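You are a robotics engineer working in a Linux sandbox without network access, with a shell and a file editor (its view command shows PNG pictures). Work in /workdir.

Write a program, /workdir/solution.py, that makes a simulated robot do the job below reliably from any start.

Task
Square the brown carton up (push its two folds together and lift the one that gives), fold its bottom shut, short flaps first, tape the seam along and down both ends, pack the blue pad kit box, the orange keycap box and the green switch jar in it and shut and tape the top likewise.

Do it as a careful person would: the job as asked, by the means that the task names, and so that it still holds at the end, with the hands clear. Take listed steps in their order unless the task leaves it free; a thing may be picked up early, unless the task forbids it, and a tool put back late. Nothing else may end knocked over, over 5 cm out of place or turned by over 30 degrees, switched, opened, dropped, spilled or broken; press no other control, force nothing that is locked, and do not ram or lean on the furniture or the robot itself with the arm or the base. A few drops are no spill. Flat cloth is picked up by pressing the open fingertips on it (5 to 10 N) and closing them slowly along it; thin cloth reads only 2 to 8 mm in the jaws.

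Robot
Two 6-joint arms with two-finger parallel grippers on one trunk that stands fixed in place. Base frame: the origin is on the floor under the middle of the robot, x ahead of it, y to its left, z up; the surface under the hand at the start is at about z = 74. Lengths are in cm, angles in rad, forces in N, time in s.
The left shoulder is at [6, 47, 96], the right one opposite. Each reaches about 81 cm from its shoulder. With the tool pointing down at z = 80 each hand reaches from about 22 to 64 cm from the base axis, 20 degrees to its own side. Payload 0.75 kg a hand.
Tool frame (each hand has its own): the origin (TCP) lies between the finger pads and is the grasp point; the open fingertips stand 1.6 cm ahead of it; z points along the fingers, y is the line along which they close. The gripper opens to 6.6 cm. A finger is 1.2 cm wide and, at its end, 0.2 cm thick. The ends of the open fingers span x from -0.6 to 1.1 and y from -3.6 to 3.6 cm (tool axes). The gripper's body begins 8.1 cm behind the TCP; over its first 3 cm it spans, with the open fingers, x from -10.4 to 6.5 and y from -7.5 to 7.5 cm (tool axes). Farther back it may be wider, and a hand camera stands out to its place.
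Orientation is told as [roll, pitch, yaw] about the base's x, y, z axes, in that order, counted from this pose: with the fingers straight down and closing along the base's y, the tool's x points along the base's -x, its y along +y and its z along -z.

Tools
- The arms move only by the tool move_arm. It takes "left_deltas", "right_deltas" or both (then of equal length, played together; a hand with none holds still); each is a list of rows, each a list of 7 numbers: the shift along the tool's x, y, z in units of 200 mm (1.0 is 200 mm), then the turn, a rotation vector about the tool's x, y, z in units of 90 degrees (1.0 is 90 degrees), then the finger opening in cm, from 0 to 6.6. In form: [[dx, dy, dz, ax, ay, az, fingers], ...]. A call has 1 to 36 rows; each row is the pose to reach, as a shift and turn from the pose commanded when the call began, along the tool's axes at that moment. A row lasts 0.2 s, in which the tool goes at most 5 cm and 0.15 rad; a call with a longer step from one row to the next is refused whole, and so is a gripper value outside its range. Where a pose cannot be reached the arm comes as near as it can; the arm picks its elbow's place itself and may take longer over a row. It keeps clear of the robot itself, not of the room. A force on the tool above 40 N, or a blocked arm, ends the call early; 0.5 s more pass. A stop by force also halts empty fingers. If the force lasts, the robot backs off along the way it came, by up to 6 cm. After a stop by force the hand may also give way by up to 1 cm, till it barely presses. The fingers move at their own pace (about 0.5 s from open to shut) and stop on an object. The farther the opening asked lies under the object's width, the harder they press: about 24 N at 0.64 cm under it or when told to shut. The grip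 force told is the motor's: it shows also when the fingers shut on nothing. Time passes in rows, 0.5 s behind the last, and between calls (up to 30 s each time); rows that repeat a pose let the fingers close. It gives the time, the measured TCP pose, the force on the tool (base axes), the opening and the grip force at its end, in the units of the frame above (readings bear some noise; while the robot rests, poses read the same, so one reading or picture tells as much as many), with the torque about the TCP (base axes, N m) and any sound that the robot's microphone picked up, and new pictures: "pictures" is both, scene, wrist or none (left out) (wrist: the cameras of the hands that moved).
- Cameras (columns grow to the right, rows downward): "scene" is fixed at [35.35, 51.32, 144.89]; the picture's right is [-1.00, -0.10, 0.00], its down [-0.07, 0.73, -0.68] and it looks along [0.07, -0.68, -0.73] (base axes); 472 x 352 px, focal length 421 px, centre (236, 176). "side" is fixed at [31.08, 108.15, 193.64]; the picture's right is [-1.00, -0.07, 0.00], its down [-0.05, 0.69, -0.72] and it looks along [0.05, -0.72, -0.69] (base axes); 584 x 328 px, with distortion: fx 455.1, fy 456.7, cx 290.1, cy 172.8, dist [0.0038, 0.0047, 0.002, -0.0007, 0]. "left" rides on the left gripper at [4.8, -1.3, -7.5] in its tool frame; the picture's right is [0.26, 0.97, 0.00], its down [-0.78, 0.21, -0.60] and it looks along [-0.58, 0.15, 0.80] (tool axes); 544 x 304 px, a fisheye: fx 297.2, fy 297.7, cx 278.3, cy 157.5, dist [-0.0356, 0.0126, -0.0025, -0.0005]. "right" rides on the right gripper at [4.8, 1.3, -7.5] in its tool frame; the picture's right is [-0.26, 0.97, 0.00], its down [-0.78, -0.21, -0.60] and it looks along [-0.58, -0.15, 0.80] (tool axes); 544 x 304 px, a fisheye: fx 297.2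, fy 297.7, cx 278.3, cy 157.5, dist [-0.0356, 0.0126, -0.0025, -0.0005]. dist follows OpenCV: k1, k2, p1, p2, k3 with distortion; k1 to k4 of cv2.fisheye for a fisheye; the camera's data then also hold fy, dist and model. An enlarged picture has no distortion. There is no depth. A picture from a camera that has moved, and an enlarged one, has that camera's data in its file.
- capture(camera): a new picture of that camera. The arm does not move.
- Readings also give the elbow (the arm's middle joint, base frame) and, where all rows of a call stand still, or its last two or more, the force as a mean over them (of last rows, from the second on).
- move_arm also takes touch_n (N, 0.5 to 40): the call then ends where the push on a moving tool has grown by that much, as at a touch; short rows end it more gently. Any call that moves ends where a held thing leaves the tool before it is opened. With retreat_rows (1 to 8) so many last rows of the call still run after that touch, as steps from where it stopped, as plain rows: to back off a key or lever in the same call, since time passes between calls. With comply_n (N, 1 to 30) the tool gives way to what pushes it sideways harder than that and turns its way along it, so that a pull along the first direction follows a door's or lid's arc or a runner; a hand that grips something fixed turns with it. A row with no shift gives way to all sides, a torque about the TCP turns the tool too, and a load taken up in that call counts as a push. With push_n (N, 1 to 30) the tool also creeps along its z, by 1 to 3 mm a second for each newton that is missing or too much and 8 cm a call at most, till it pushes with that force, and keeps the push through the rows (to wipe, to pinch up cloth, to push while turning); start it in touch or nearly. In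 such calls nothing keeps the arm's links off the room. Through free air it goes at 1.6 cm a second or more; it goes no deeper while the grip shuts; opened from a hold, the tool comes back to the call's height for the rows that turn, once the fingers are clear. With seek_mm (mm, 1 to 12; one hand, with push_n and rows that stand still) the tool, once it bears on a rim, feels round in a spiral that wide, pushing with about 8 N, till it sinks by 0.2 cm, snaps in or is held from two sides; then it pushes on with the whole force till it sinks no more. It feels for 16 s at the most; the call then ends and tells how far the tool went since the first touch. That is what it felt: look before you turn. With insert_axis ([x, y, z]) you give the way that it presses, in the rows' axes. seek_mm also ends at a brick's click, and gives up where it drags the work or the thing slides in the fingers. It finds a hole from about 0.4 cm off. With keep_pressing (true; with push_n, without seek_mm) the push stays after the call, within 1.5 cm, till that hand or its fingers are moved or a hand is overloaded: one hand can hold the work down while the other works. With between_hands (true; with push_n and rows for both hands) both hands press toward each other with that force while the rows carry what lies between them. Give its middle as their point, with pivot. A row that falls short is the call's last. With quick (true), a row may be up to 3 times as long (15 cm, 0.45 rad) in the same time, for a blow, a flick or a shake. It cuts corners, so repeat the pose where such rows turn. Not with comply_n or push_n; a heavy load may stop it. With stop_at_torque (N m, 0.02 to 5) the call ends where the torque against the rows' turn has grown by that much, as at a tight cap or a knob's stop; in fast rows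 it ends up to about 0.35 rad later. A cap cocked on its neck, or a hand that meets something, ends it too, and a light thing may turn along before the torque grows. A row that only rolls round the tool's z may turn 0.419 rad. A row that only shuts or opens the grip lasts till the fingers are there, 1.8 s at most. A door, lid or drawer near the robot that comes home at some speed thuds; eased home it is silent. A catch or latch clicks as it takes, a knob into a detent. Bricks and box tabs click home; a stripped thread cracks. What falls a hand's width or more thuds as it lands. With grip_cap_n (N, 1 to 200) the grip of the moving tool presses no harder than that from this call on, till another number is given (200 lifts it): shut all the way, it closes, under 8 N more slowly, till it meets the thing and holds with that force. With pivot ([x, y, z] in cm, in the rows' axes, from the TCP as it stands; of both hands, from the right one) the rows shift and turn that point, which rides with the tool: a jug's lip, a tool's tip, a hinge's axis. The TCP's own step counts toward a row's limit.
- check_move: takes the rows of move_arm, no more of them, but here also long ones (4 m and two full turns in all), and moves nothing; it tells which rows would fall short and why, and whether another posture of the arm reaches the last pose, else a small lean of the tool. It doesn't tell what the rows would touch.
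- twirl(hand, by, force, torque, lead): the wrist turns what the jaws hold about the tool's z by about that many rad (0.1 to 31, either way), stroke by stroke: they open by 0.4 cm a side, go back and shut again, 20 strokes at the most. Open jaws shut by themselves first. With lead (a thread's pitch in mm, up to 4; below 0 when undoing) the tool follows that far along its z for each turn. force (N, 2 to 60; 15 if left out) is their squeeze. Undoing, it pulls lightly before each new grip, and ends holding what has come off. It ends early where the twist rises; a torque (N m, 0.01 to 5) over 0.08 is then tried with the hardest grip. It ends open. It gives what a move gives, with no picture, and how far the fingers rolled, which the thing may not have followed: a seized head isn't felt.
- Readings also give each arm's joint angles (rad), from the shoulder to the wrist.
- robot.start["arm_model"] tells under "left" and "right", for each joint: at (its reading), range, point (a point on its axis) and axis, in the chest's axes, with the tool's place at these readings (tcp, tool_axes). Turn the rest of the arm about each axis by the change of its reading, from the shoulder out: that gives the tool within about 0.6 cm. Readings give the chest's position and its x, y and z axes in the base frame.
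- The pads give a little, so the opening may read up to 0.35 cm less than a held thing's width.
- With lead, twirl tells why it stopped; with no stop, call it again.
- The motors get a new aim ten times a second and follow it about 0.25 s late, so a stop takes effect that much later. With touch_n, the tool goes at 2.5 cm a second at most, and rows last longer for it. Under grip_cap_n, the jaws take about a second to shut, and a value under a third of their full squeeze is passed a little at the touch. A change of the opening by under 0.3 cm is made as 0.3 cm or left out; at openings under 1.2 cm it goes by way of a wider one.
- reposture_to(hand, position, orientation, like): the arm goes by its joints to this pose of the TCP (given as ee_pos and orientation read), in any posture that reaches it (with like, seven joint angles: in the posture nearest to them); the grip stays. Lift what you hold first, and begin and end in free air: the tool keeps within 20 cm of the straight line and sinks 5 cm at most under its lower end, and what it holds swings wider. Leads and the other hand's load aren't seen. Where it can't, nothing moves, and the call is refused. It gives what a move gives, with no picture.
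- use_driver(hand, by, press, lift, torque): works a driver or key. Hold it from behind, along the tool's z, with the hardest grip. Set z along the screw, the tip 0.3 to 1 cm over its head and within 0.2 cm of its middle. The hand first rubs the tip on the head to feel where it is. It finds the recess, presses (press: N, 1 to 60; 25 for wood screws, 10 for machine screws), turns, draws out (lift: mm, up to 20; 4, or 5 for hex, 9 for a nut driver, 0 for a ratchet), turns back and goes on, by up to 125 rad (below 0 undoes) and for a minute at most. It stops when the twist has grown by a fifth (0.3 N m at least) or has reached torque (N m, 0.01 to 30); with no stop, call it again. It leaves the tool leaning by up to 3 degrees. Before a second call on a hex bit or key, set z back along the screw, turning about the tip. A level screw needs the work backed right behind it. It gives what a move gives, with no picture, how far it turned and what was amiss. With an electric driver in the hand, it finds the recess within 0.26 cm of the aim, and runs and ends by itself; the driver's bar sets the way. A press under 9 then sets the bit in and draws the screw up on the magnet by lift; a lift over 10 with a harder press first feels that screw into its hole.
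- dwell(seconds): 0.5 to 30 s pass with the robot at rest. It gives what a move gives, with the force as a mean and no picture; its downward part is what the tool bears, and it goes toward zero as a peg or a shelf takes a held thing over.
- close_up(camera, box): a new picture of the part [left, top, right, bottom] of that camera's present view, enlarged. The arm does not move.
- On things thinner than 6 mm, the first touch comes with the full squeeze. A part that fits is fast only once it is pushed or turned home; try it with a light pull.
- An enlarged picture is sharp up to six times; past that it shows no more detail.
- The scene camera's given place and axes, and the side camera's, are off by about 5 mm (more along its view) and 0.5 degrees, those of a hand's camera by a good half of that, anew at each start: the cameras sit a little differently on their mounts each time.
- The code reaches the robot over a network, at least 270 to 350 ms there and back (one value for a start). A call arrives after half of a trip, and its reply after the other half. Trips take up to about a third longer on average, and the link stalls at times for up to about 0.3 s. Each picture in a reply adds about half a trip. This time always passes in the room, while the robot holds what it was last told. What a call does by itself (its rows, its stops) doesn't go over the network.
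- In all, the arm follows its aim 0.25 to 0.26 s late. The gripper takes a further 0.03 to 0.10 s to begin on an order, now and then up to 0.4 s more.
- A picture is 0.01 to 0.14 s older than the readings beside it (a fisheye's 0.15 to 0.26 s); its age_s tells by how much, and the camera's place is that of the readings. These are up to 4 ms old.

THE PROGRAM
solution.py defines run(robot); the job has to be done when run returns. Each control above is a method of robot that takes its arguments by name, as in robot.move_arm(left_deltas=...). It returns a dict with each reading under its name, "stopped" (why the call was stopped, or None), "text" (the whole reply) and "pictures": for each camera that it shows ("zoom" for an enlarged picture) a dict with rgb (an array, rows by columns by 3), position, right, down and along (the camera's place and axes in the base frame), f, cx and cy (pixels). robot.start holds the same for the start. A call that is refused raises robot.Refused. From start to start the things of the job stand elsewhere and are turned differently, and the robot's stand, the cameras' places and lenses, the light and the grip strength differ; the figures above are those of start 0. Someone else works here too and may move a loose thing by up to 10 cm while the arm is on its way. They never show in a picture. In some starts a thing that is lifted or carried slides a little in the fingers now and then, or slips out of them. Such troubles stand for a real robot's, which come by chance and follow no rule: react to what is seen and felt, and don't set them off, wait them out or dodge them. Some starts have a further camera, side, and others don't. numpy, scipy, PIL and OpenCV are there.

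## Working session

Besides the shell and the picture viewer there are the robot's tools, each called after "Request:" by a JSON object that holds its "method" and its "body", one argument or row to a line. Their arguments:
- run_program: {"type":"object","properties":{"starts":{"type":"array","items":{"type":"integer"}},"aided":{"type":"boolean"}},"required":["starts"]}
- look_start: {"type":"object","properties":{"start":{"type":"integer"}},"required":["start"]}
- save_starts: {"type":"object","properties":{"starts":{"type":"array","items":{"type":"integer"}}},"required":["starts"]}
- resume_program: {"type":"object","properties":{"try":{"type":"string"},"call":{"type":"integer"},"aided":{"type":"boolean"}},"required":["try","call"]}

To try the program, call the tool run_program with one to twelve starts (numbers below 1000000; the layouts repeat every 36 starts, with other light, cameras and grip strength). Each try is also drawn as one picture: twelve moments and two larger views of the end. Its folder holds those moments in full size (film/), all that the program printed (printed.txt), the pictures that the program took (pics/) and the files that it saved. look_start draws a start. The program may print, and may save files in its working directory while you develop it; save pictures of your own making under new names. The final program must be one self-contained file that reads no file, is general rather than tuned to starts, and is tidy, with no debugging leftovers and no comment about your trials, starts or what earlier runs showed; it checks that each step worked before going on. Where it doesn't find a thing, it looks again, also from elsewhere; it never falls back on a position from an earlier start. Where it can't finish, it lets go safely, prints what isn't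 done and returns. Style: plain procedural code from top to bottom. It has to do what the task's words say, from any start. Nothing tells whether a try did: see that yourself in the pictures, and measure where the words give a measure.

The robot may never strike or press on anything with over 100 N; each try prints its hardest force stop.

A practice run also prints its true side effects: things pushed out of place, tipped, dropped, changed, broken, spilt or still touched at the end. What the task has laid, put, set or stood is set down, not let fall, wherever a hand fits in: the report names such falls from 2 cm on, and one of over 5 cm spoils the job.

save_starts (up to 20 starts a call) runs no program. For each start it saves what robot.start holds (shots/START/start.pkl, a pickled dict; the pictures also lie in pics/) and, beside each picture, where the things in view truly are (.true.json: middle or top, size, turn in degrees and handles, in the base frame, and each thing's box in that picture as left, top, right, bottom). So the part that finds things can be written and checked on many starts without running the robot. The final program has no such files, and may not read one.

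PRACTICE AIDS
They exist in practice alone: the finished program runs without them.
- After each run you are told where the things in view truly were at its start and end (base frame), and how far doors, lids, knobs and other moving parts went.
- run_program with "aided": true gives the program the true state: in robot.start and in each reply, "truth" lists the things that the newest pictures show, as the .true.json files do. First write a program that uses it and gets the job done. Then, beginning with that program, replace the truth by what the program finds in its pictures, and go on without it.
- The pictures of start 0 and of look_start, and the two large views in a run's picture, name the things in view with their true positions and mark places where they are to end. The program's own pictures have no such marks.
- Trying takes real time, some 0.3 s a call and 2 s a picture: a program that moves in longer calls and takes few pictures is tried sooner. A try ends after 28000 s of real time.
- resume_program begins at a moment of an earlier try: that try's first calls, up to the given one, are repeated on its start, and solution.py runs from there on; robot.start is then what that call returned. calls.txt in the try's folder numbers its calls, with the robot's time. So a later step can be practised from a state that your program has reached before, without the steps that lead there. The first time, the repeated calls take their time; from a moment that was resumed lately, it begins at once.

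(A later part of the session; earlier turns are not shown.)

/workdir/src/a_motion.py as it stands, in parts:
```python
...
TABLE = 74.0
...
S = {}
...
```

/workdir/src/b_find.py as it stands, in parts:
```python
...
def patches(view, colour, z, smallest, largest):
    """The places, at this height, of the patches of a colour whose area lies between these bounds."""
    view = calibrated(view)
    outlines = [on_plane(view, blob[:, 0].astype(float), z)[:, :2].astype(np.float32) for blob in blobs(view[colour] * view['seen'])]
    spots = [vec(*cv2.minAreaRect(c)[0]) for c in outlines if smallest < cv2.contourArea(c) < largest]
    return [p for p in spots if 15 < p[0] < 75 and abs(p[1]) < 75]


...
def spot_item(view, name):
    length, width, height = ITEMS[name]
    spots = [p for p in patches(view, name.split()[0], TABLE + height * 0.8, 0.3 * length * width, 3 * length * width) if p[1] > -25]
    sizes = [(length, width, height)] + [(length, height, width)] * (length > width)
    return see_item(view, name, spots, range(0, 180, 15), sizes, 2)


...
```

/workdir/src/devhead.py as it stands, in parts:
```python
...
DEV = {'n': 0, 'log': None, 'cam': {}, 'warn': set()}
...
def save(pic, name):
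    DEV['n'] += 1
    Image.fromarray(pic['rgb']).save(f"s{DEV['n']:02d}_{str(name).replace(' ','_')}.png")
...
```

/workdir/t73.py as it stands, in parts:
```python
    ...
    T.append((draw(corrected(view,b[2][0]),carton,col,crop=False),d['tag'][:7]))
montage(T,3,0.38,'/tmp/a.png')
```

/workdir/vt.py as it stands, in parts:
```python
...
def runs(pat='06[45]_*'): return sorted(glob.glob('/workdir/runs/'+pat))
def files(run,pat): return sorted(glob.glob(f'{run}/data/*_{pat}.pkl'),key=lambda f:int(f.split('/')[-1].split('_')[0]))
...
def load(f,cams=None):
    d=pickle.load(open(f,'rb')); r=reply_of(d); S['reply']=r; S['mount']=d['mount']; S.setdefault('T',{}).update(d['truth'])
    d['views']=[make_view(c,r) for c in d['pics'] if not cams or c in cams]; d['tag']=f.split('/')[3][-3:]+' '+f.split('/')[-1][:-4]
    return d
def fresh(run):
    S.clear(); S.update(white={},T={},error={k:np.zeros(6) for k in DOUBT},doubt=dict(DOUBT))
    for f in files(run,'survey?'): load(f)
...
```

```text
truly, at the start (base frame, cm): brown carton middle [43.5, -15.7, 74.2], turned -74.0 degrees; blue pad kit box middle [37.7, 16.5, 75.9], turned -83.0 degrees; brown carton inside top [39.2, -16.9, 81.8], turned -74.0 degrees; orange keycap box middle [46.7, 14.6, 75.3], turned -78.0 degrees; green switch jar middle [57.1, 8.9, 76.2], turned -105.0 degrees; brown carton back bottom flap middle [39.0, -32.5, 75.1], turned to 0.0 degrees (shut 90.0, open 0.0); brown carton back wall middle [47.6, -30.1, 75.1], turned to 178.0 degrees (shut 90.0, open 0.0); brown carton front bottom flap middle [34.9, -18.1, 74.2], turned to 0.0 degrees (shut 90.0, open 0.0); brown carton back top flap middle [56.1, -27.7, 75.1], turned to 0.0 degrees (shut 90.0, open 0.0); brown carton left bottom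 flap middle [34.3, -14.6, 74.8], turned to 0.0 degrees (shut 90.0, open 0.0); brown carton left wall middle [42.5, -12.3, 74.8], turned to 2.0 degrees (shut 90.0, open 0.0); brown carton front top flap middle [52.0, -13.3, 74.2], turned to 0.0 degrees (shut 90.0, open 0.0); brown carton left top flap middle [50.7, -10.0, 74.8], turned to 0.0 degrees (shut 90.0, open 0.0); red tape gun middle [55.6, -52.6, 76.9], turned 12.0 degrees; leaflet middle [78.1, -15.2, 87.3], turned -83.0 degrees
truly, at the end (base frame, cm): brown carton middle [37.6, 4.9, 79.2], turned -11.0 degrees; blue pad kit box middle [43.0, -3.6, 76.6], turned 80.0 degrees; orange keycap box middle [30.9, -1.2, 76.0], turned 81.0 degrees; green switch jar middle [37.1, -0.2, 76.6], turned 24.0 degrees; brown carton front top flap middle [36.9, 1.1, 84.3], turned to 90.3 degrees (shut 90.0, open 0.0); brown carton back top flap middle [35.9, -6.5, 84.3], turned to 90.3 degrees (shut 90.0, open 0.0); brown carton left top flap middle [29.2, -1.2, 83.9], turned to 90.0 degrees (shut 90.0, open 0.0); brown carton back wall middle [35.2, -10.3, 79.2], turned to 91.8 degrees (shut 90.0, open 0.0); green cable middle [38.8, 43.5, 74.3]; brown carton left wall middle [25.4, -0.6, 79.2], turned to 88.2 degrees (shut 90.0, open 0.0); brown carton right top flap middle [43.6, -4.2, 83.9], turned to 90.0 degrees (shut 90.0, open 0.0); green plug middle [48.4, 38.5, 74.5], turned -90.0 degrees; brown carton front bottom flap middle [36.9, 1.1, 74.2], turned to 90.0 degrees (shut 90.0, open 0.0); brown carton left bottom flap middle [29.2, -1.2, 74.5], turned to 89.7 degrees (shut 90.0, open 0.0); brown carton back bottom flap middle [35.9, -6.5, 74.2], turned to 90.0 degrees (shut 90.0, open 0.0)
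truly, parts that move: brown carton back bottom flap turns from 90 (shut) to 0 (open) degrees: 0 at the start, 0 to 90.3 on the way, 90 at the end; brown carton back wall turns from 90 (shut) to 0 (open) degrees: 178 at the start, 45 to 178 on the way, 91.8 at the end; brown carton front bottom flap turns from 90 (shut) to 0 (open) degrees: 0 at the start, -0.1 to 90.3 on the way, 90 at the end; brown carton back top flap turns from 90 (shut) to 0 (open) degrees: 0 at the start, -67.3 to 90.3 on the way, 90.3 at the end; brown carton left bottom flap turns from 90 (shut) to 0 (open) degrees: 0 at the start, 0 to 153.1 on the way, 89.7 at the end; brown carton left wall turns from 90 (shut) to 0 (open) degrees: 2 at the start, 2 to 135 on the way, 88.2 at the end; brown carton front top flap turns from 90 (shut) to 0 (open) degrees: 0 at the start, -68.3 to 90.3 on the way, 90.3 at the end; brown carton left top flap turns from 90 (shut) to 0 (open) degrees: 0 at the start, 0 to 146.9 on the way, 90 at the end
The carton is packed, shut and taped.

start 282: the program ran to its end; ended at 1832 s after 1064 calls; force stops 0; side effects: none; picture: runs/117_start282/film.png
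truly, at the start (base frame, cm): blue pad kit box middle [35.4, 10.1, 75.9], turned 87.0 degrees; brown carton inside top [42.8, -14.0, 81.8], turned -90.0 degrees; orange keycap box middle [49.8, 11.0, 75.3], turned -90.0 degrees; green switch jar middle [60.3, 9.0, 76.2], turned -90.0 degrees; blue cable middle [37.6, 62.7, 74.2]; brown carton back bottom flap middle [38.4, -29.0, 75.1], turned to 0.0 degrees (shut 90.0, open 0.0); blue plug middle [48.2, 72.1, 74.4], turned -90.0 degrees; brown carton front bottom flap middle [38.4, -14.0, 74.2], turned to 0.0 degrees (shut 90.0, open 0.0); brown carton left bottom flap middle [38.8, -10.5, 74.8], turned to 0.0 degrees (shut 90.0, open 0.0); yellow plug middle [48.1, 76.8, 74.4], turned -90.0 degrees; brown carton back wall middle [47.3, -29.0, 75.1], turned to 178.0 degrees (shut 90.0, open 0.0); brown carton left wall middle [47.3, -10.5, 74.8], turned to 2.0 degrees (shut 90.0, open 0.0); brown carton right wall middle [47.3, -32.5, 74.4], turned to 2.0 degrees (shut 90.0, open 0.0); blue plug middle [48.1, 53.2, 74.4], turned -90.0 degrees; brown carton back top flap middle [56.2, -29.0, 75.1], turned to 0.0 degrees (shut 90.0, open 0.0); number pad middle [59.8, 73.6, 76.1], turned -90.0 degrees
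truly, at the end (base frame, cm): brown carton middle [38.2, 4.4, 79.2], turned -12.0 degrees; blue pad kit box middle [43.3, -3.9, 76.6], turned -100.0 degrees; orange keycap box middle [30.6, -1.5, 76.0], turned 79.0 degrees; green switch jar middle [37.1, -0.3, 76.6], turned 35.0 degrees; brown carton front top flap middle [37.4, 0.7, 84.3], turned to 90.3 degrees (shut 90.0, open 0.0); brown carton back top flap middle [36.2, -6.9, 84.3], turned to 90.3 degrees (shut 90.0, open 0.0); brown carton left top flap middle [29.6, -1.4, 83.9], turned to 90.0 degrees (shut 90.0, open 0.0); brown carton back wall middle [35.3, -10.6, 79.2], turned to 91.8 degrees (shut 90.0, open 0.0); brown carton left wall middle [25.8, -0.7, 79.2], turned to 88.2 degrees (shut 90.0, open 0.0); green cable middle [38.8, 43.5, 74.3]; brown carton right top flap middle [43.9, -4.8, 83.9], turned to 90.0 degrees (shut 90.0, open 0.0); green plug middle [48.4, 38.5, 74.5], turned -90.0 degrees; brown carton front bottom flap middle [37.4, 0.7, 74.2], turned to 90.0 degrees (shut 90.0, open 0.0); brown carton back bottom flap middle [36.2, -6.9, 74.2], turned to 90.0 degrees (shut 90.0, open 0.0); red tape gun middle [48.9, -52.3, 76.9], turned -13.0 degrees
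truly, parts that move: brown carton back bottom flap turns from 90 (shut) to 0 (open) degrees: 0 at the start, -3.9 to 90.3 on the way, 90 at the end; brown carton front bottom flap turns from 90 (shut) to 0 (open) degrees: 0 at the start, -4.4 to 90.3 on the way, 90 at the end; brown carton left bottom flap turns from 90 (shut) to 0 (open) degrees: 0 at the start, 0 to 152.5 on the way, 89.7 at the end; brown carton back wall turns from 90 (shut) to 0 (open) degrees: 178 at the start, 45 to 178 on the way, 91.8 at the end; brown carton left wall turns from 90 (shut) to 0 (open) degrees: 2 at the start, 2 to 135 on the way, 88.2 at the end; brown carton right wall turns from 90 (shut) to 0 (open) degrees: 2 at the start, 2 to 135 on the way, 88.2 at the end; brown carton back top flap turns from 90 (shut) to 0 (open) degrees: 0 at the start, -62.7 to 90.3 on the way, 90.3 at the end; brown carton front top flap turns from 90 (shut) to 0 (open) degrees: 0 at the start, -64.7 to 90.3 on the way, 90.3 at the end
The carton is packed, shut and taped.

start 289: the program ran to its end; ended at 2151 s after 1181 calls; force stops 0; side effects: none; picture: runs/117_start289/film.png
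truly, at the start (base frame, cm): brown carton middle [46.6, -10.5, 74.2], turned -107.0 degrees; blue pad kit box middle [38.6, 10.1, 75.9], turned 55.0 degrees; brown carton inside top [42.4, -9.1, 81.8], turned -107.0 degrees; orange keycap box middle [48.8, 17.7, 75.3], turned -93.0 degrees; green switch jar middle [59.0, 9.5, 76.2], turned -95.0 degrees; brown carton back bottom flap middle [33.7, -22.1, 75.1], turned to 0.0 degrees (shut 90.0, open 0.0); brown carton back wall middle [42.2, -24.8, 75.1], turned to 178.0 degrees (shut 90.0, open 0.0); brown carton right bottom flap middle [33.0, -25.6, 74.4], turned to -0.0 degrees (shut 90.0, open 0.0); green plug middle [48.4, 38.5, 74.5], turned -90.0 degrees; brown carton right wall middle [41.1, -28.1, 74.4], turned to 2.0 degrees (shut 90.0, open 0.0); brown carton front bottom flap middle [38.2, -7.8, 74.2], turned to 0.0 degrees (shut 90.0, open 0.0); brown carton left bottom flap middle [39.6, -4.6, 74.8], turned to 0.0 degrees (shut 90.0, open 0.0); brown carton back top flap middle [50.7, -27.4, 75.1], turned to 0.0 degrees (shut 90.0, open 0.0); brown carton left wall middle [47.7, -7.1, 74.8], turned to 2.0 degrees (shut 90.0, open 0.0); green cable middle [38.8, 43.5, 74.3]; brown carton right top flap middle [49.2, -30.7, 74.4], turned to -0.0 degrees (shut 90.0, open 0.0)
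truly, at the end (base frame, cm): brown carton middle [38.4, 6.1, 79.2], turned -13.0 degrees; blue pad kit box middle [41.9, -3.2, 76.6], turned -101.0 degrees; orange keycap box middle [30.1, -0.6, 76.0], turned 80.0 degrees; green switch jar middle [35.9, 0.4, 76.6], turned 30.0 degrees; brown carton front top flap middle [37.5, 2.4, 84.3], turned to 90.3 degrees (shut 90.0, open 0.0); brown carton left top flap middle [29.5, 0.3, 83.9], turned to 90.0 degrees (shut 90.0, open 0.0); brown carton back top flap middle [35.9, -5.2, 84.3], turned to 90.3 degrees (shut 90.0, open 0.0); brown carton back wall middle [35.0, -8.9, 79.2], turned to 90.8 degrees (shut 90.0, open 0.0); brown carton left wall middle [25.8, 1.1, 79.2], turned to 89.2 degrees (shut 90.0, open 0.0); green cable middle [38.8, 43.5, 74.3]; green plug middle [48.4, 38.5, 74.5], turned -90.0 degrees; brown carton right top flap middle [43.9, -3.1, 83.9], turned to 90.0 degrees (shut 90.0, open 0.0); brown carton left bottom flap middle [29.5, 0.3, 74.5], turned to 89.7 degrees (shut 90.0, open 0.0); brown carton front bottom flap middle [37.5, 2.4, 74.2], turned to 90.0 degrees (shut 90.0, open 0.0)
truly, parts that move: brown carton back bottom flap turns from 90 (shut) to 0 (open) degrees: 0 at the start, -4.3 to 90.3 on the way, 90 at the end; brown carton back wall turns from 90 (shut) to 0 (open) degrees: 178 at the start, 45 to 178 on the way, 90.8 at the end; brown carton right bottom flap turns from 90 (shut) to 0 (open) degrees: -0 at the start, -0 to 151.5 on the way, 89.7 at the end; brown carton right wall turns from 90 (shut) to 0 (open) degrees: 2 at the start, 2 to 135 on the way, 89.2 at the end; brown carton front bottom flap turns from 90 (shut) to 0 (open) degrees: 0 at the start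, -4.6 to 90.3 on the way, 90 at the end; brown carton left bottom flap turns from 90 (shut) to 0 (open) degrees: 0 at the start, 0 to 149 on the way, 89.7 at the end; brown carton back top flap turns from 90 (shut) to 0 (open) degrees: 0 at the start, -72.9 to 90.3 on the way, 90.3 at the end; brown carton left wall turns from 90 (shut) to 0 (open) degrees: 2 at the start, 2 to 135 on the way, 89.2 at the end
The carton is packed, shut and taped.

start 292: the program ran to its end; ended at 459 s after 266 calls; force stops 0; side effects: carton right is still touched; picture: runs/117_start292/film.png
truly, at the start (base frame, cm): brown carton middle [48.6, -23.3, 74.2], turned -118.0 degrees; blue pad kit box middle [36.0, 4.7, 75.9], turned -84.0 degrees; brown carton inside top [44.7, -21.2, 81.8], turned -118.0 degrees; orange keycap box middle [46.4, 7.5, 75.3], turned -100.0 degrees; green switch jar middle [57.5, 4.5, 76.2], turned -88.0 degrees; brown carton back wall middle [41.5, -36.5, 75.1], turned to 178.0 degrees (shut 90.0, open 0.0); brown carton back top flap middle [49.3, -40.7, 75.1], turned to 0.0 degrees (shut 90.0, open 0.0); brown carton back bottom flap middle [33.7, -32.3, 75.1], turned to 0.0 degrees (shut 90.0, open 0.0); brown carton left wall middle [50.2, -20.2, 74.8], turned to 2.0 degrees (shut 90.0, open 0.0); brown carton front top flap middle [56.4, -27.5, 74.2], turned to 0.0 degrees (shut 90.0, open 0.0); brown carton front bottom flap middle [40.8, -19.1, 74.2], turned to 0.0 degrees (shut 90.0, open 0.0); brown carton left top flap middle [57.7, -24.3, 74.8], turned to 0.0 degrees (shut 90.0, open 0.0); brown carton left bottom flap middle [42.8, -16.2, 74.8], turned to 0.0 degrees (shut 90.0, open 0.0); leaflet middle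 [75.5, -23.6, 87.3], turned -107.0 degrees; red tape gun middle [58.7, -61.8, 76.9], turned -5.0 degrees
truly, at the end (base frame, cm): brown carton middle [35.7, -44.8, 88.8], turned -57.0 degrees; blue pad kit box middle [39.0, 25.3, 75.9], turned 2.0 degrees; orange keycap box middle [53.0, 23.0, 75.3], turned -89.0 degrees; green switch jar middle [46.2, 18.3, 76.3], turned -86.0 degrees; brown carton right wall middle [33.7, -41.0, 103.1], turned to 77.2 degrees (shut 90.0, open 0.0); brown carton back wall middle [28.8, -32.8, 95.5], turned to 102.8 degrees (shut 90.0, open 0.0); brown carton right bottom flap middle [26.4, -45.3, 103.1], turned to 0.0 degrees (shut 90.0, open 0.0); brown carton back bottom flap middle [21.1, -37.4, 95.6], turned to 0.0 degrees (shut 90.0, open 0.0); brown carton right top flap middle [41.0, -36.7, 102.9], turned to 0.0 degrees (shut 90.0, open 0.0); brown carton back top flap middle [36.4, -28.3, 95.4], turned to 0.0 degrees (shut 90.0, open 0.0); brown carton front bottom flap middle [28.1, -49.3, 88.9], turned to 0.7 degrees (shut 90.0, open 0.0); brown carton front top flap middle [43.3, -40.2, 88.8], turned to 1.2 degrees (shut 90.0, open 0.0); brown carton left wall middle [30.8, -36.6, 81.3], turned to 77.2 degrees (shut 90.0, open 0.0); brown carton left bottom flap middle [23.5, -41.0, 81.5], turned to 1.2 degrees (shut 90.0, open 0.0); brown carton left top flap middle [38.1, -32.3, 81.2], turned to 0.0 degrees (shut 90.0, open 0.0); green cable middle [38.8, 38.5, 74.3]
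truly, parts that move: brown carton back wall turns from 90 (shut) to 0 (open) degrees: 178 at the start, 45 to 178 on the way, 102.8 at the end; brown carton back top flap turns from 90 (shut) to 0 (open) degrees: 0 at the start, 0 to 0 on the way, 0 at the end; brown carton back bottom flap turns from 90 (shut) to 0 (open) degrees: 0 at the start, 0 to 0 on the way, 0 at the end; brown carton left wall turns from 90 (shut) to 0 (open) degrees: 2 at the start, 2 to 135 on the way, 77.2 at the end; brown carton front top flap turns from 90 (shut) to 0 (open) degrees: 0 at the start, 0 to 1.2 on the way, 1.2 at the end; brown carton front bottom flap turns from 90 (shut) to 0 (open) degrees: 0 at the start, -0.1 to 0.8 on the way, 0.7 at the end; brown carton left top flap turns from 90 (shut) to 0 (open) degrees: 0 at the start, 0 to 0 on the way, 0 at the end; brown carton left bottom flap turns from 90 (shut) to 0 (open) degrees: 0 at the start, 0 to 3.7 on the way, 1.2 at the end
Not done: the lying carton is not found, and the steps after that are not done

start 294: the program ran to its end; ended at 1927 s after 1085 calls; force stops 0; side effects: none; picture: runs/117_start294/film.png
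truly, at the start (base frame, cm): brown carton middle [47.3, -4.0, 74.2], turned -90.0 degrees; blue pad kit box middle [37.4, 24.0, 75.9], turned 142.0 degrees; brown carton inside top [42.8, -4.0, 81.8], turned -90.0 degrees; orange keycap box middle [49.8, 21.0, 75.3], turned -90.0 degrees; green switch jar middle [60.3, 19.0, 76.2], turned -90.0 degrees; brown carton front bottom flap middle [38.4, -4.0, 74.2], turned to 0.0 degrees (shut 90.0, open 0.0); brown carton back bottom flap middle [38.4, -19.0, 75.1], turned to 0.0 degrees (shut 90.0, open 0.0); brown carton left bottom flap middle [38.8, -0.5, 74.8], turned to 0.0 degrees (shut 90.0, open 0.0); brown carton right bottom flap middle [38.8, -22.5, 74.4], turned to -0.0 degrees (shut 90.0, open 0.0); brown carton back wall middle [47.3, -19.0, 75.1], turned to 178.0 degrees (shut 90.0, open 0.0); brown carton left wall middle [47.3, -0.5, 74.8], turned to 2.0 degrees (shut 90.0, open 0.0); brown carton right wall middle [47.3, -22.5, 74.4], turned to 2.0 degrees (shut 90.0, open 0.0); brown carton front top flap middle [56.2, -4.0, 74.2], turned to 0.0 degrees (shut 90.0, open 0.0); brown carton left top flap middle [55.8, -0.5, 74.8], turned to 0.0 degrees (shut 90.0, open 0.0); brown carton back top flap middle [56.2, -19.0, 75.1], turned to 0.0 degrees (shut 90.0, open 0.0); brown carton right top flap middle [55.8, -22.5, 74.4], turned to -0.0 degrees (shut 90.0, open 0.0)
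truly, at the end (base frame, cm): brown carton middle [38.3, 5.8, 79.2], turned -11.0 degrees; blue pad kit box middle [43.0, -2.6, 76.6], turned -104.0 degrees; orange keycap box middle [30.8, 0.2, 76.0], turned 78.0 degrees; green switch jar middle [36.8, 0.7, 76.6], turned 16.0 degrees; brown carton front top flap middle [37.6, 2.1, 84.3], turned to 90.3 degrees (shut 90.0, open 0.0); brown carton left top flap middle [29.5, -0.3, 83.9], turned to 90.0 degrees (shut 90.0, open 0.0); brown carton back top flap middle [35.9, -5.5, 84.3], turned to 90.3 degrees (shut 90.0, open 0.0); brown carton back wall middle [35.2, -9.2, 79.2], turned to 89.7 degrees (shut 90.0, open 0.0); brown carton left wall middle [25.8, 0.5, 79.2], turned to 90.3 degrees (shut 90.0, open 0.0); red tape gun middle [48.7, -42.3, 76.9], turned -9.0 degrees; brown carton right top flap middle [44.0, -3.1, 83.9], turned to 90.0 degrees (shut 90.0, open 0.0); brown carton left bottom flap middle [29.5, -0.3, 74.5], turned to 89.7 degrees (shut 90.0, open 0.0); brown carton front bottom flap middle [37.6, 2.1, 74.2], turned to 90.0 degrees (shut 90.0, open 0.0)
truly, parts that move: brown carton front bottom flap turns from 90 (shut) to 0 (open) degrees: 0 at the start, -3.4 to 90.3 on the way, 90 at the end; brown carton back bottom flap turns from 90 (shut) to 0 (open) degrees: 0 at the start, -2.5 to 90.3 on the way, 90 at the end; brown carton left bottom flap turns from 90 (shut) to 0 (open) degrees: 0 at the start, 0 to 150.3 on the way, 89.7 at the end; brown carton right bottom flap turns from 90 (shut) to 0 (open) degrees: -0 at the start, -0 to 149.7 on the way, 89.7 at the end; brown carton back wall turns from 90 (shut) to 0 (open) degrees: 178 at the start, 45 to 178 on the way, 89.7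 at the end; brown carton left wall turns from 90 (shut) to 0 (open) degrees: 2 at the start, 2 to 135 on the way, 90.3 at the end; brown carton right wall turns from 90 (shut) to 0 (open) degrees: 2 at the start, 2 to 135 on the way, 90.3 at the end; brown carton front top flap turns from 90 (shut) to 0 (open) degrees: 0 at the start, -65.7 to 90.3 on the way, 90.3 at the end
The carton is packed, shut and taped.

start 307: the program ran to its end; ended at 1984 s after 1115 calls; force stops 0; side effects: none; picture: runs/117_start307/film.png
truly, at the start (base frame, cm): brown carton middle [48.2, -4.4, 74.2], turned -87.0 degrees; blue pad kit box middle [47.6, 16.2, 75.9], turned 89.0 degrees; brown carton inside top [43.8, -4.7, 81.8], turned -87.0 degrees; orange keycap box middle [57.3, 15.6, 75.3], turned 97.0 degrees; green switch jar middle [66.1, 15.2, 76.2], turned -113.0 degrees; brown carton back bottom flap middle [40.2, -19.9, 75.1], turned to 0.0 degrees (shut 90.0, open 0.0); brown carton front bottom flap middle [39.4, -4.9, 74.2], turned to 0.0 degrees (shut 90.0, open 0.0); brown carton left bottom flap middle [39.5, -1.4, 74.8], turned to 0.0 degrees (shut 90.0, open 0.0); brown carton back wall middle [49.1, -19.4, 75.1], turned to 178.0 degrees (shut 90.0, open 0.0); brown carton left wall middle [48.0, -0.9, 74.8], turned to 2.0 degrees (shut 90.0, open 0.0); brown carton back top flap middle [57.9, -18.9, 75.1], turned to 0.0 degrees (shut 90.0, open 0.0); brown carton front top flap middle [57.1, -3.9, 74.2], turned to 0.0 degrees (shut 90.0, open 0.0); brown carton left top flap middle [56.5, -0.4, 74.8], turned to 0.0 degrees (shut 90.0, open 0.0); green plug middle [53.4, 48.5, 74.5], turned -90.0 degrees; green cable middle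 [43.8, 53.5, 74.3]
truly, at the end (base frame, cm): brown carton middle [40.9, 4.3, 79.2], turned -15.0 degrees; blue pad kit box middle [45.1, -4.8, 76.6], turned -100.0 degrees; orange keycap box middle [33.5, -1.7, 76.0], turned 77.0 degrees; green switch jar middle [39.0, -1.4, 76.6], turned -17.0 degrees; brown carton left top flap middle [32.0, -1.2, 83.9], turned to 90.0 degrees (shut 90.0, open 0.0); brown carton back top flap middle [38.2, -7.0, 84.3], turned to 90.3 degrees (shut 90.0, open 0.0); brown carton front top flap middle [39.9, 0.6, 84.3], turned to 90.3 degrees (shut 90.0, open 0.0); brown carton back wall middle [37.3, -10.7, 79.2], turned to 91.2 degrees (shut 90.0, open 0.0); brown carton left wall middle [28.3, -0.3, 79.2], turned to 88.8 degrees (shut 90.0, open 0.0); brown carton right top flap middle [46.2, -5.1, 83.9], turned to 90.0 degrees (shut 90.0, open 0.0); brown carton left bottom flap middle [32.0, -1.2, 74.5], turned to 89.7 degrees (shut 90.0, open 0.0)
truly, parts that move: brown carton back bottom flap turns from 90 (shut) to 0 (open) degrees: 0 at the start, -3.9 to 90.3 on the way, 90 at the end; brown carton front bottom flap turns from 90 (shut) to 0 (open) degrees: 0 at the start, -5 to 90.3 on the way, 90 at the end; brown carton left bottom flap turns from 90 (shut) to 0 (open) degrees: 0 at the start, 0 to 150.8 on the way, 89.7 at the end; brown carton back wall turns from 90 (shut) to 0 (open) degrees: 178 at the start, 45 to 178 on the way, 91.2 at the end; brown carton left wall turns from 90 (shut) to 0 (open) degrees: 2 at the start, 2 to 135 on the way, 88.8 at the end; brown carton back top flap turns from 90 (shut) to 0 (open) degrees: 0 at the start, -69.1 to 90.3 on the way, 90.3 at the end; brown carton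 front top flap turns from 90 (shut) to 0 (open) degrees: 0 at the start, -66.8 to 90.3 on the way, 90.3 at the end; brown carton left top flap turns from 90 (shut) to 0 (open) degrees: 0 at the start, 0 to 146.8 on the way, 90 at the end
The carton is packed, shut and taped.
```

```bash
cd /workdir; for r in runs/117_*; do echo "${r:5} $(cat $r/printed.txt | tail -1 | cut -c1-150) | $(grep -h 'carton shift' $r/log.txt | sed 's/ *carton shift//' | tr '\n' ' ') spreads $(grep -c '== spread' $r/log.txt) strips $(grep -c '== closed' $r/log.txt) thuds $(grep -c thud $r/log.txt) slips $(grep -c 'STOPPED.*left the' $r/log.txt)"; done
```

```text
117_start235 Not done: the orange keycap box is not found, and the steps after that are not done |  [-0.5  0. ]  spreads 1 strips 2 thuds 0 slips 0
117_start260 The carton is packed, shut and taped. |  [ 0.  -0.5]  [ 0. -1.]  [ 0. -1.]  spreads 1 strips 4 thuds 0 slips 0
117_start261 The carton is packed, shut and taped. |  [-1.  0.]  [-0.5  0. ]  [-1.  0.]  spreads 1 strips 4 thuds 0 slips 0
117_start266 The carton is packed, shut and taped. |  [-0.5 -0.5]  [-0.5  0. ]  [-1.  -0.5]  spreads 1 strips 4 thuds 0 slips 2
117_start270 The carton is packed, shut and taped. |  [ 0.5 -1. ]  [ 0.  -0.5]  [ 0. -1.]  spreads 1 strips 4 thuds 0 slips 0
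117_start271 The carton is packed, shut and taped. |  [-1. -1.]  [-1. -1.]  [-1. -1.]  spreads 1 strips 4 thuds 0 slips 0
117_start277 The carton is packed, shut and taped. |  [-1.  0.]  [-1.  0.]  [-1.  -0.5]  spreads 1 strips 4 thuds 0 slips 0
117_start282 The carton is packed, shut and taped. |  [-0.5  0. ]  [-0.5  0. ]  [-1.  0.]  spreads 1 strips 4 thuds 0 slips 0
117_start289 The carton is packed, shut and taped. |  [0. 0.]  [0.  0.5]  [0.  0.5]  spreads 1 strips 4 thuds 0 slips 1
117_start292 Not done: the lying carton is not found, and the steps after that are not done |  spreads 0 strips 0 thuds 0 slips 0
117_start294 The carton is packed, shut and taped. |  [ 0.  -1.5]  [ 0. -1.]  [ 0. -1.]  spreads 1 strips 4 thuds 0 slips 0
117_start307 The carton is packed, shut and taped. |  [-0.5 -0.5]  [-0.5 -0.5]  [-0.5  0. ]  spreads 1 strips 4 thuds 0 slips 0
```

```bash
cd /workdir; export OMP_NUM_THREADS=1 OPENBLAS_NUM_THREADS=1; echo "## 235"; grep -E "oran|aside|edge" runs/117_start235/log.txt | cut -c1-150; tail -12 runs/117_start235/log.txt | cut -c1-150; ls runs/117_start235/data | tail -12; echo "## 292"; awk '/== cleared/{p=1} p' runs/117_start292/log.txt | cut -c1-170
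```

```text
## 235
  #3 orang (array([57.9, 16.9]), 98, 4.8) None
edge 33.2 33
aside blue [47.4 16.2] [45.4 25. ]
  #7 orang (array([56.1, 15.2]), 95, 4.8) None
  #8 orang (array([56.6, 15.1]), 94, 4.8) None
  took oran l p=[56.6 13.9 76.9] err=[-0.1  0.2 -0.9] F=[ 4. -2. -4.] o=4.71 g=9.4
aside oran [56.6 15.1] [58. 31.]
  #9 orang (array([56.8, 32.7]), 139, 4.8) None
aside gree [66.  14.4] [44.9 35. ]
   left ['blue', 'oran', 'gree'] {}
END ['the orange keycap box is not found, and the steps after that are not done']
  #48 blue  (array([44.8, 25.7]), 174, 5.4) None
  #49 blue  (array([45.2, 25.2]), 172, 5.4) None
  #50 blue  (array([44.9, 25.4]), 171, 5.4) None
  took blue l p=[46.4 25.4 78.3] err=[ 0.2  0.2 -0.4] F=[ 3. -2. -8.] o=5.41 g=9.7
     carton shift [-0.5  0. ]
  in l p=[33.7 -3.  79.5] err=[ 0.1  0.2 -0.2] F=[ 12. -16.  -7.] o=5.41 g=9.9
  down l p=[33.6 -3.3 78.9] err=[ 0.  -0.1  0.6] F=[ 3. -4.  1.] o=5.38 g=9.6
  #52 standing [ 39.6  -3.5 -15.7  92.5   0.5   1.1 -35.6 -33.1] share 0.77
   left ['blue', 'oran', 'gree'] {}
     inside blue [12.  34.8  0. ]
== packed call 650 t=1183
END ['the orange keycap box is not found, and the steps after that are not done']
47_find_standing.pkl
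48_find_item.pkl
49_take_item.pkl
50_take_item.pkl
51_carton_moved.pkl
52_find_standing.pkl
53_find_item.pkl
54_find_item.pkl
55_find_item.pkl
56_find_item.pkl
57_find_item.pkl
58_find_item.pkl
## 292
== cleared call 97 t=158
  #13 tube [  49.   -23.8 -118.4    3.2] share 0.97
== tube call 104 t=165
  press r p=[ 44.  -28.5  76.8] err=[ 0.1 -0.2  0.9] F=[-6. -2. 17.] o=0.0 g=25.1
  dragged r p=[ 40.3 -22.2  76.9] err=[ 0.9 -0.6  1. ] F=[-2. -4.  8.] o=0.0 g=25.2
  #14 tube [  45.4  -17.7 -121.2    2.6] share 0.89
== tube call 128 t=206
  press l p=[42.1 -6.8 77.1] err=[-0.  -0.   0.9] F=[-7. 12.  4.] o=0.0 g=25.7
  press r p=[ 30.8 -32.6  76.5] err=[-0.2 -0.1  0.3] F=[-3. -2. 21.] o=0.0 g=26.0
  dragged l p=[31.4 -1.6 77.2] err=[ 0.5 -0.3  0.9] F=[ 6. -8.  0.] o=0.0 g=25.5
  dragged r p=[ 34.7 -29.8  76.5] err=[ 0.5 -0.5  0.4] F=[-5. -9. 14.] o=0.0 g=25.6
  #15 tube [ 42.1 -10.  -97.6   2.3] share 0.82
== tube call 154 t=251
  press l p=[35.1 -1.4 76.7] err=[ 0.  -0.1  0.5] F=[-4.  6. 10.] o=0.0 g=23.3
  press r p=[ 34.6 -29.7  76.6] err=[-0.  -0.1  0.5] F=[-5. -2. 23.] o=0.0 g=26.6
  dragged l p=[32.2 -1.3 76.9] err=[ 1.2 -0.   0.6] F=[ 7. -7.  1.] o=0.0 g=24.0
  dragged r p=[ 35.3 -29.4  76.7] err=[ 1.1 -0.1  0.5] F=[ 6. -2. 10.] o=0.0 g=25.7
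  #16 tube [ 39.5  -9.1 -90.4   2.9] share 0.74
== tube call 176 t=289
lift [-0.21, -0.44] 1.3 0
hover [np.float64(0.08), np.float64(0.08)] span 40.35
given 1.34
  35 l p=[38.2  2.6 75.2] err=[1.2 0.8 0.2] F=[ 6. -1.  2.] o=0.0 g=25.4
  35 r p=[ 37.4 -34.2  83.2] err=[ 0.7 -1.5 -0.2] F=[ 0. -9. -2.] o=1.2 g=0.0
  #17 tube [ 39.6  -8.4 -92.7  29.9] share 0.84
== tube call 211 t=352
  90 r p=[ 37.5 -18.1  91.9] err=[1.  0.3 1.6] F=[-3. -5. 15.] o=4.42 g=0.0
press -0.6
  136 r p=[37.8 -9.1 87.7] err=[0.8 0.4 1.9] F=[-6. -8. 19.] o=4.42 g=0.2
  #18 tube [ 33.9 -21.3 -84.4  36.5] share 0.01
  #19 tube [ 38.8 -34.6 -60.6  15.6] share 0.14
  #20 tube [ 35.6 -30.1 -98.6  26.7] share 0.06
END ['the lying carton is not found, and the steps after that are not done']
```

```bash
cd /workdir; sed -n 139,184p src/b_find.py; cat pick.py; ls runs/117_start292/film runs/117_start292/data | tr '\n' ' '
```

```text
def patches(view, colour, z, smallest, largest):
    """The places, at this height, of the patches of a colour whose area lies between these bounds."""
    view = calibrated(view)
    outlines = [on_plane(view, blob[:, 0].astype(float), z)[:, :2].astype(np.float32) for blob in blobs(view[colour] * view['seen'])]
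    spots = [vec(*cv2.minAreaRect(c)[0]) for c in outlines if smallest < cv2.contourArea(c) < largest]
    return [p for p in spots if 15 < p[0] < 75 and abs(p[1]) < 75]


def filled(views, parts, colour):
    """How much of the parts is in sight, in square cm, and the share of it that has their colour."""
    weights = [cover(v, parts) * v['clear'] * grain(v, parts) ** 2 for v in views]
    area = sum(w.sum() for w in weights)
    return area, sum((w * v[colour]).sum() for w, v in zip(weights, views)) / (area + 1e-6)


def item_model(size):
    length, width, height = size
    if length == width:
        return lambda x: [drum(at(x, TABLE + height - LID / 2), LID * UP, width / 2)]
    return lambda x: [block(at(x, TABLE) - (length * way(x[2]) + width * way(x[2] + 90)) / 2, length * way(x[2]), width * way(x[2] + 90), height * UP)]


def see_item(view, name, spots, yaws, sizes, search):
    """The best fit of a thing near one of these spots: its place, direction and size as it lies; None if there is no good one."""
    colour, fits = name.split()[0], []
    for size in sizes:
        model, boxy = item_model(size), size[0] > size[1]
        for p in spots:
            guesses = [np.r_[p[:2], yaw] for yaw in (yaws if boxy else [0])]
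            x, share, errors = locate([view], model, [colour], guesses, vec(20, 20, 20 * boxy), search)
            seen = [corrected(view, errors[0])]
            area, full = filled(seen, model(x), colour)
            log('     item', name[:4], size, x, round(share, 2), round(area), round(full, 2), round(agreement(seen, model(x), [colour]))) if DEV.get('v') else None  #dev
            if share > 0.5 and full > 0.55 and area > 0.3 * size[0] * size[1]:
                fits.append((share * area * full, at(x, TABLE), way(x[2]), size))
    return max(fits, key=lambda f: f[0])[1:] if fits else None


def spot_item(view, name):
    length, width, height = ITEMS[name]
    spots = [p for p in patches(view, name.split()[0], TABLE + height * 0.8, 0.3 * length * width, 3 * length * width) if p[1] > -25]
    sizes = [(length, width, height)] + [(length, height, width)] * (length > width)
    return see_item(view, name, spots, range(0, 180, 15), sizes, 2)

import sys
from PIL import Image, ImageDraw
d=sys.argv[1]; names=sys.argv[3:]; C=int(sys.argv[2]); W,H=480,290
s=Image.new('RGB',(C*W,H*((len(names)+C-1)//C)))
for i,n in enumerate(names):
    im=Image.open(f'runs/{d}/pics/{n}.png').convert('RGB').resize((W,H)); ImageDraw.Draw(im).text((4,4),n,fill=(255,255,0)); s.paste(im,((i%C)*W,(i//C)*H))
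s.save('/tmp/sheet.png')
runs/117_start292/data: 01_find_tube.pkl 02_survey.pkl 03_survey.pkl 04_take_item.pkl 05_take_item.pkl 06_find_item.pkl 07_take_item.pkl 08_take_item.pkl 09_find_item.pkl 10_take_item.pkl 11_take_item.pkl 12_find_item.pkl 13_find_tube.pkl 14_find_tube.pkl 15_find_tube.pkl 16_find_tube.pkl 17_find_tube.pkl 18_find_tube.pkl 19_find_tube.pkl 20_find_tube.pkl  runs/117_start292/film: 00_0s.png 01_27s.png 02_54s.png 03_91s.png 04_114s.png 05_145s.png 06_176s.png 07_208s.png 08_252s.png 09_342s.png 10_415s.png 11_459s.png 
```

```bash
cd /workdir; export OMP_NUM_THREADS=1 OPENBLAS_NUM_THREADS=1; cat > /tmp/v1.py <<'EOF'
from vt import *
from PIL import Image
def log(*a): print(*a)
DEV['v']=1
run=runs('117_start235')[0]; fresh(run); ims=[]
for f in files(run,'find_item')[-6:]:
    d=pickle.load(open(f,'rb')); S.update({k:v for k,v in d['S'].items() if v is not None}); d=load(f); v=d['views'][0]
    print(f[-18:], patches(v,'orange',TABLE+2,5,999), spot_item(v,'orange keycap box'))
    ims.append(np.vstack([v['rgb'],np.dstack([v['orange']*255]*3)]).astype(np.uint8))
Image.fromarray(np.hstack(ims[:3])).resize((1620,600)).save('/tmp/a.png')
EOF
PYTHONPATH=. python3 /tmp/v1.py; python3 - <<'EOF'
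import pickle,glob,numpy as np
from PIL import Image
ims=[]
for n in (17,18):
    d=pickle.load(open(glob.glob(f'/workdir/runs/117_start292/data/{n}_*')[0],'rb'))
    ims.append(np.hstack([np.array(Image.fromarray(d['pics'][c]['rgb']).resize((520,330))) for c in ('left','right','scene')]))
ims.append(np.hstack([np.array(Image.open(f).convert('RGB').resize((520,330))) for f in sorted(glob.glob('/workdir/runs/117_start292/film/*'))[-3:]]))
Image.fromarray(np.vstack(ims)).save('/tmp/b.png')
EOF
```

```text
Traceback (most recent call last):
  File "/tmp/v1.py", line 1, in <module>
    from vt import *
  File "/workdir/vt.py", line 3, in <module>
    from dm import montage
  File "/workdir/dm.py", line 2, in <module>
    import sys,glob,pickle,cv2,numpy as np
ModuleNotFoundError: No module named 'cv2'
```

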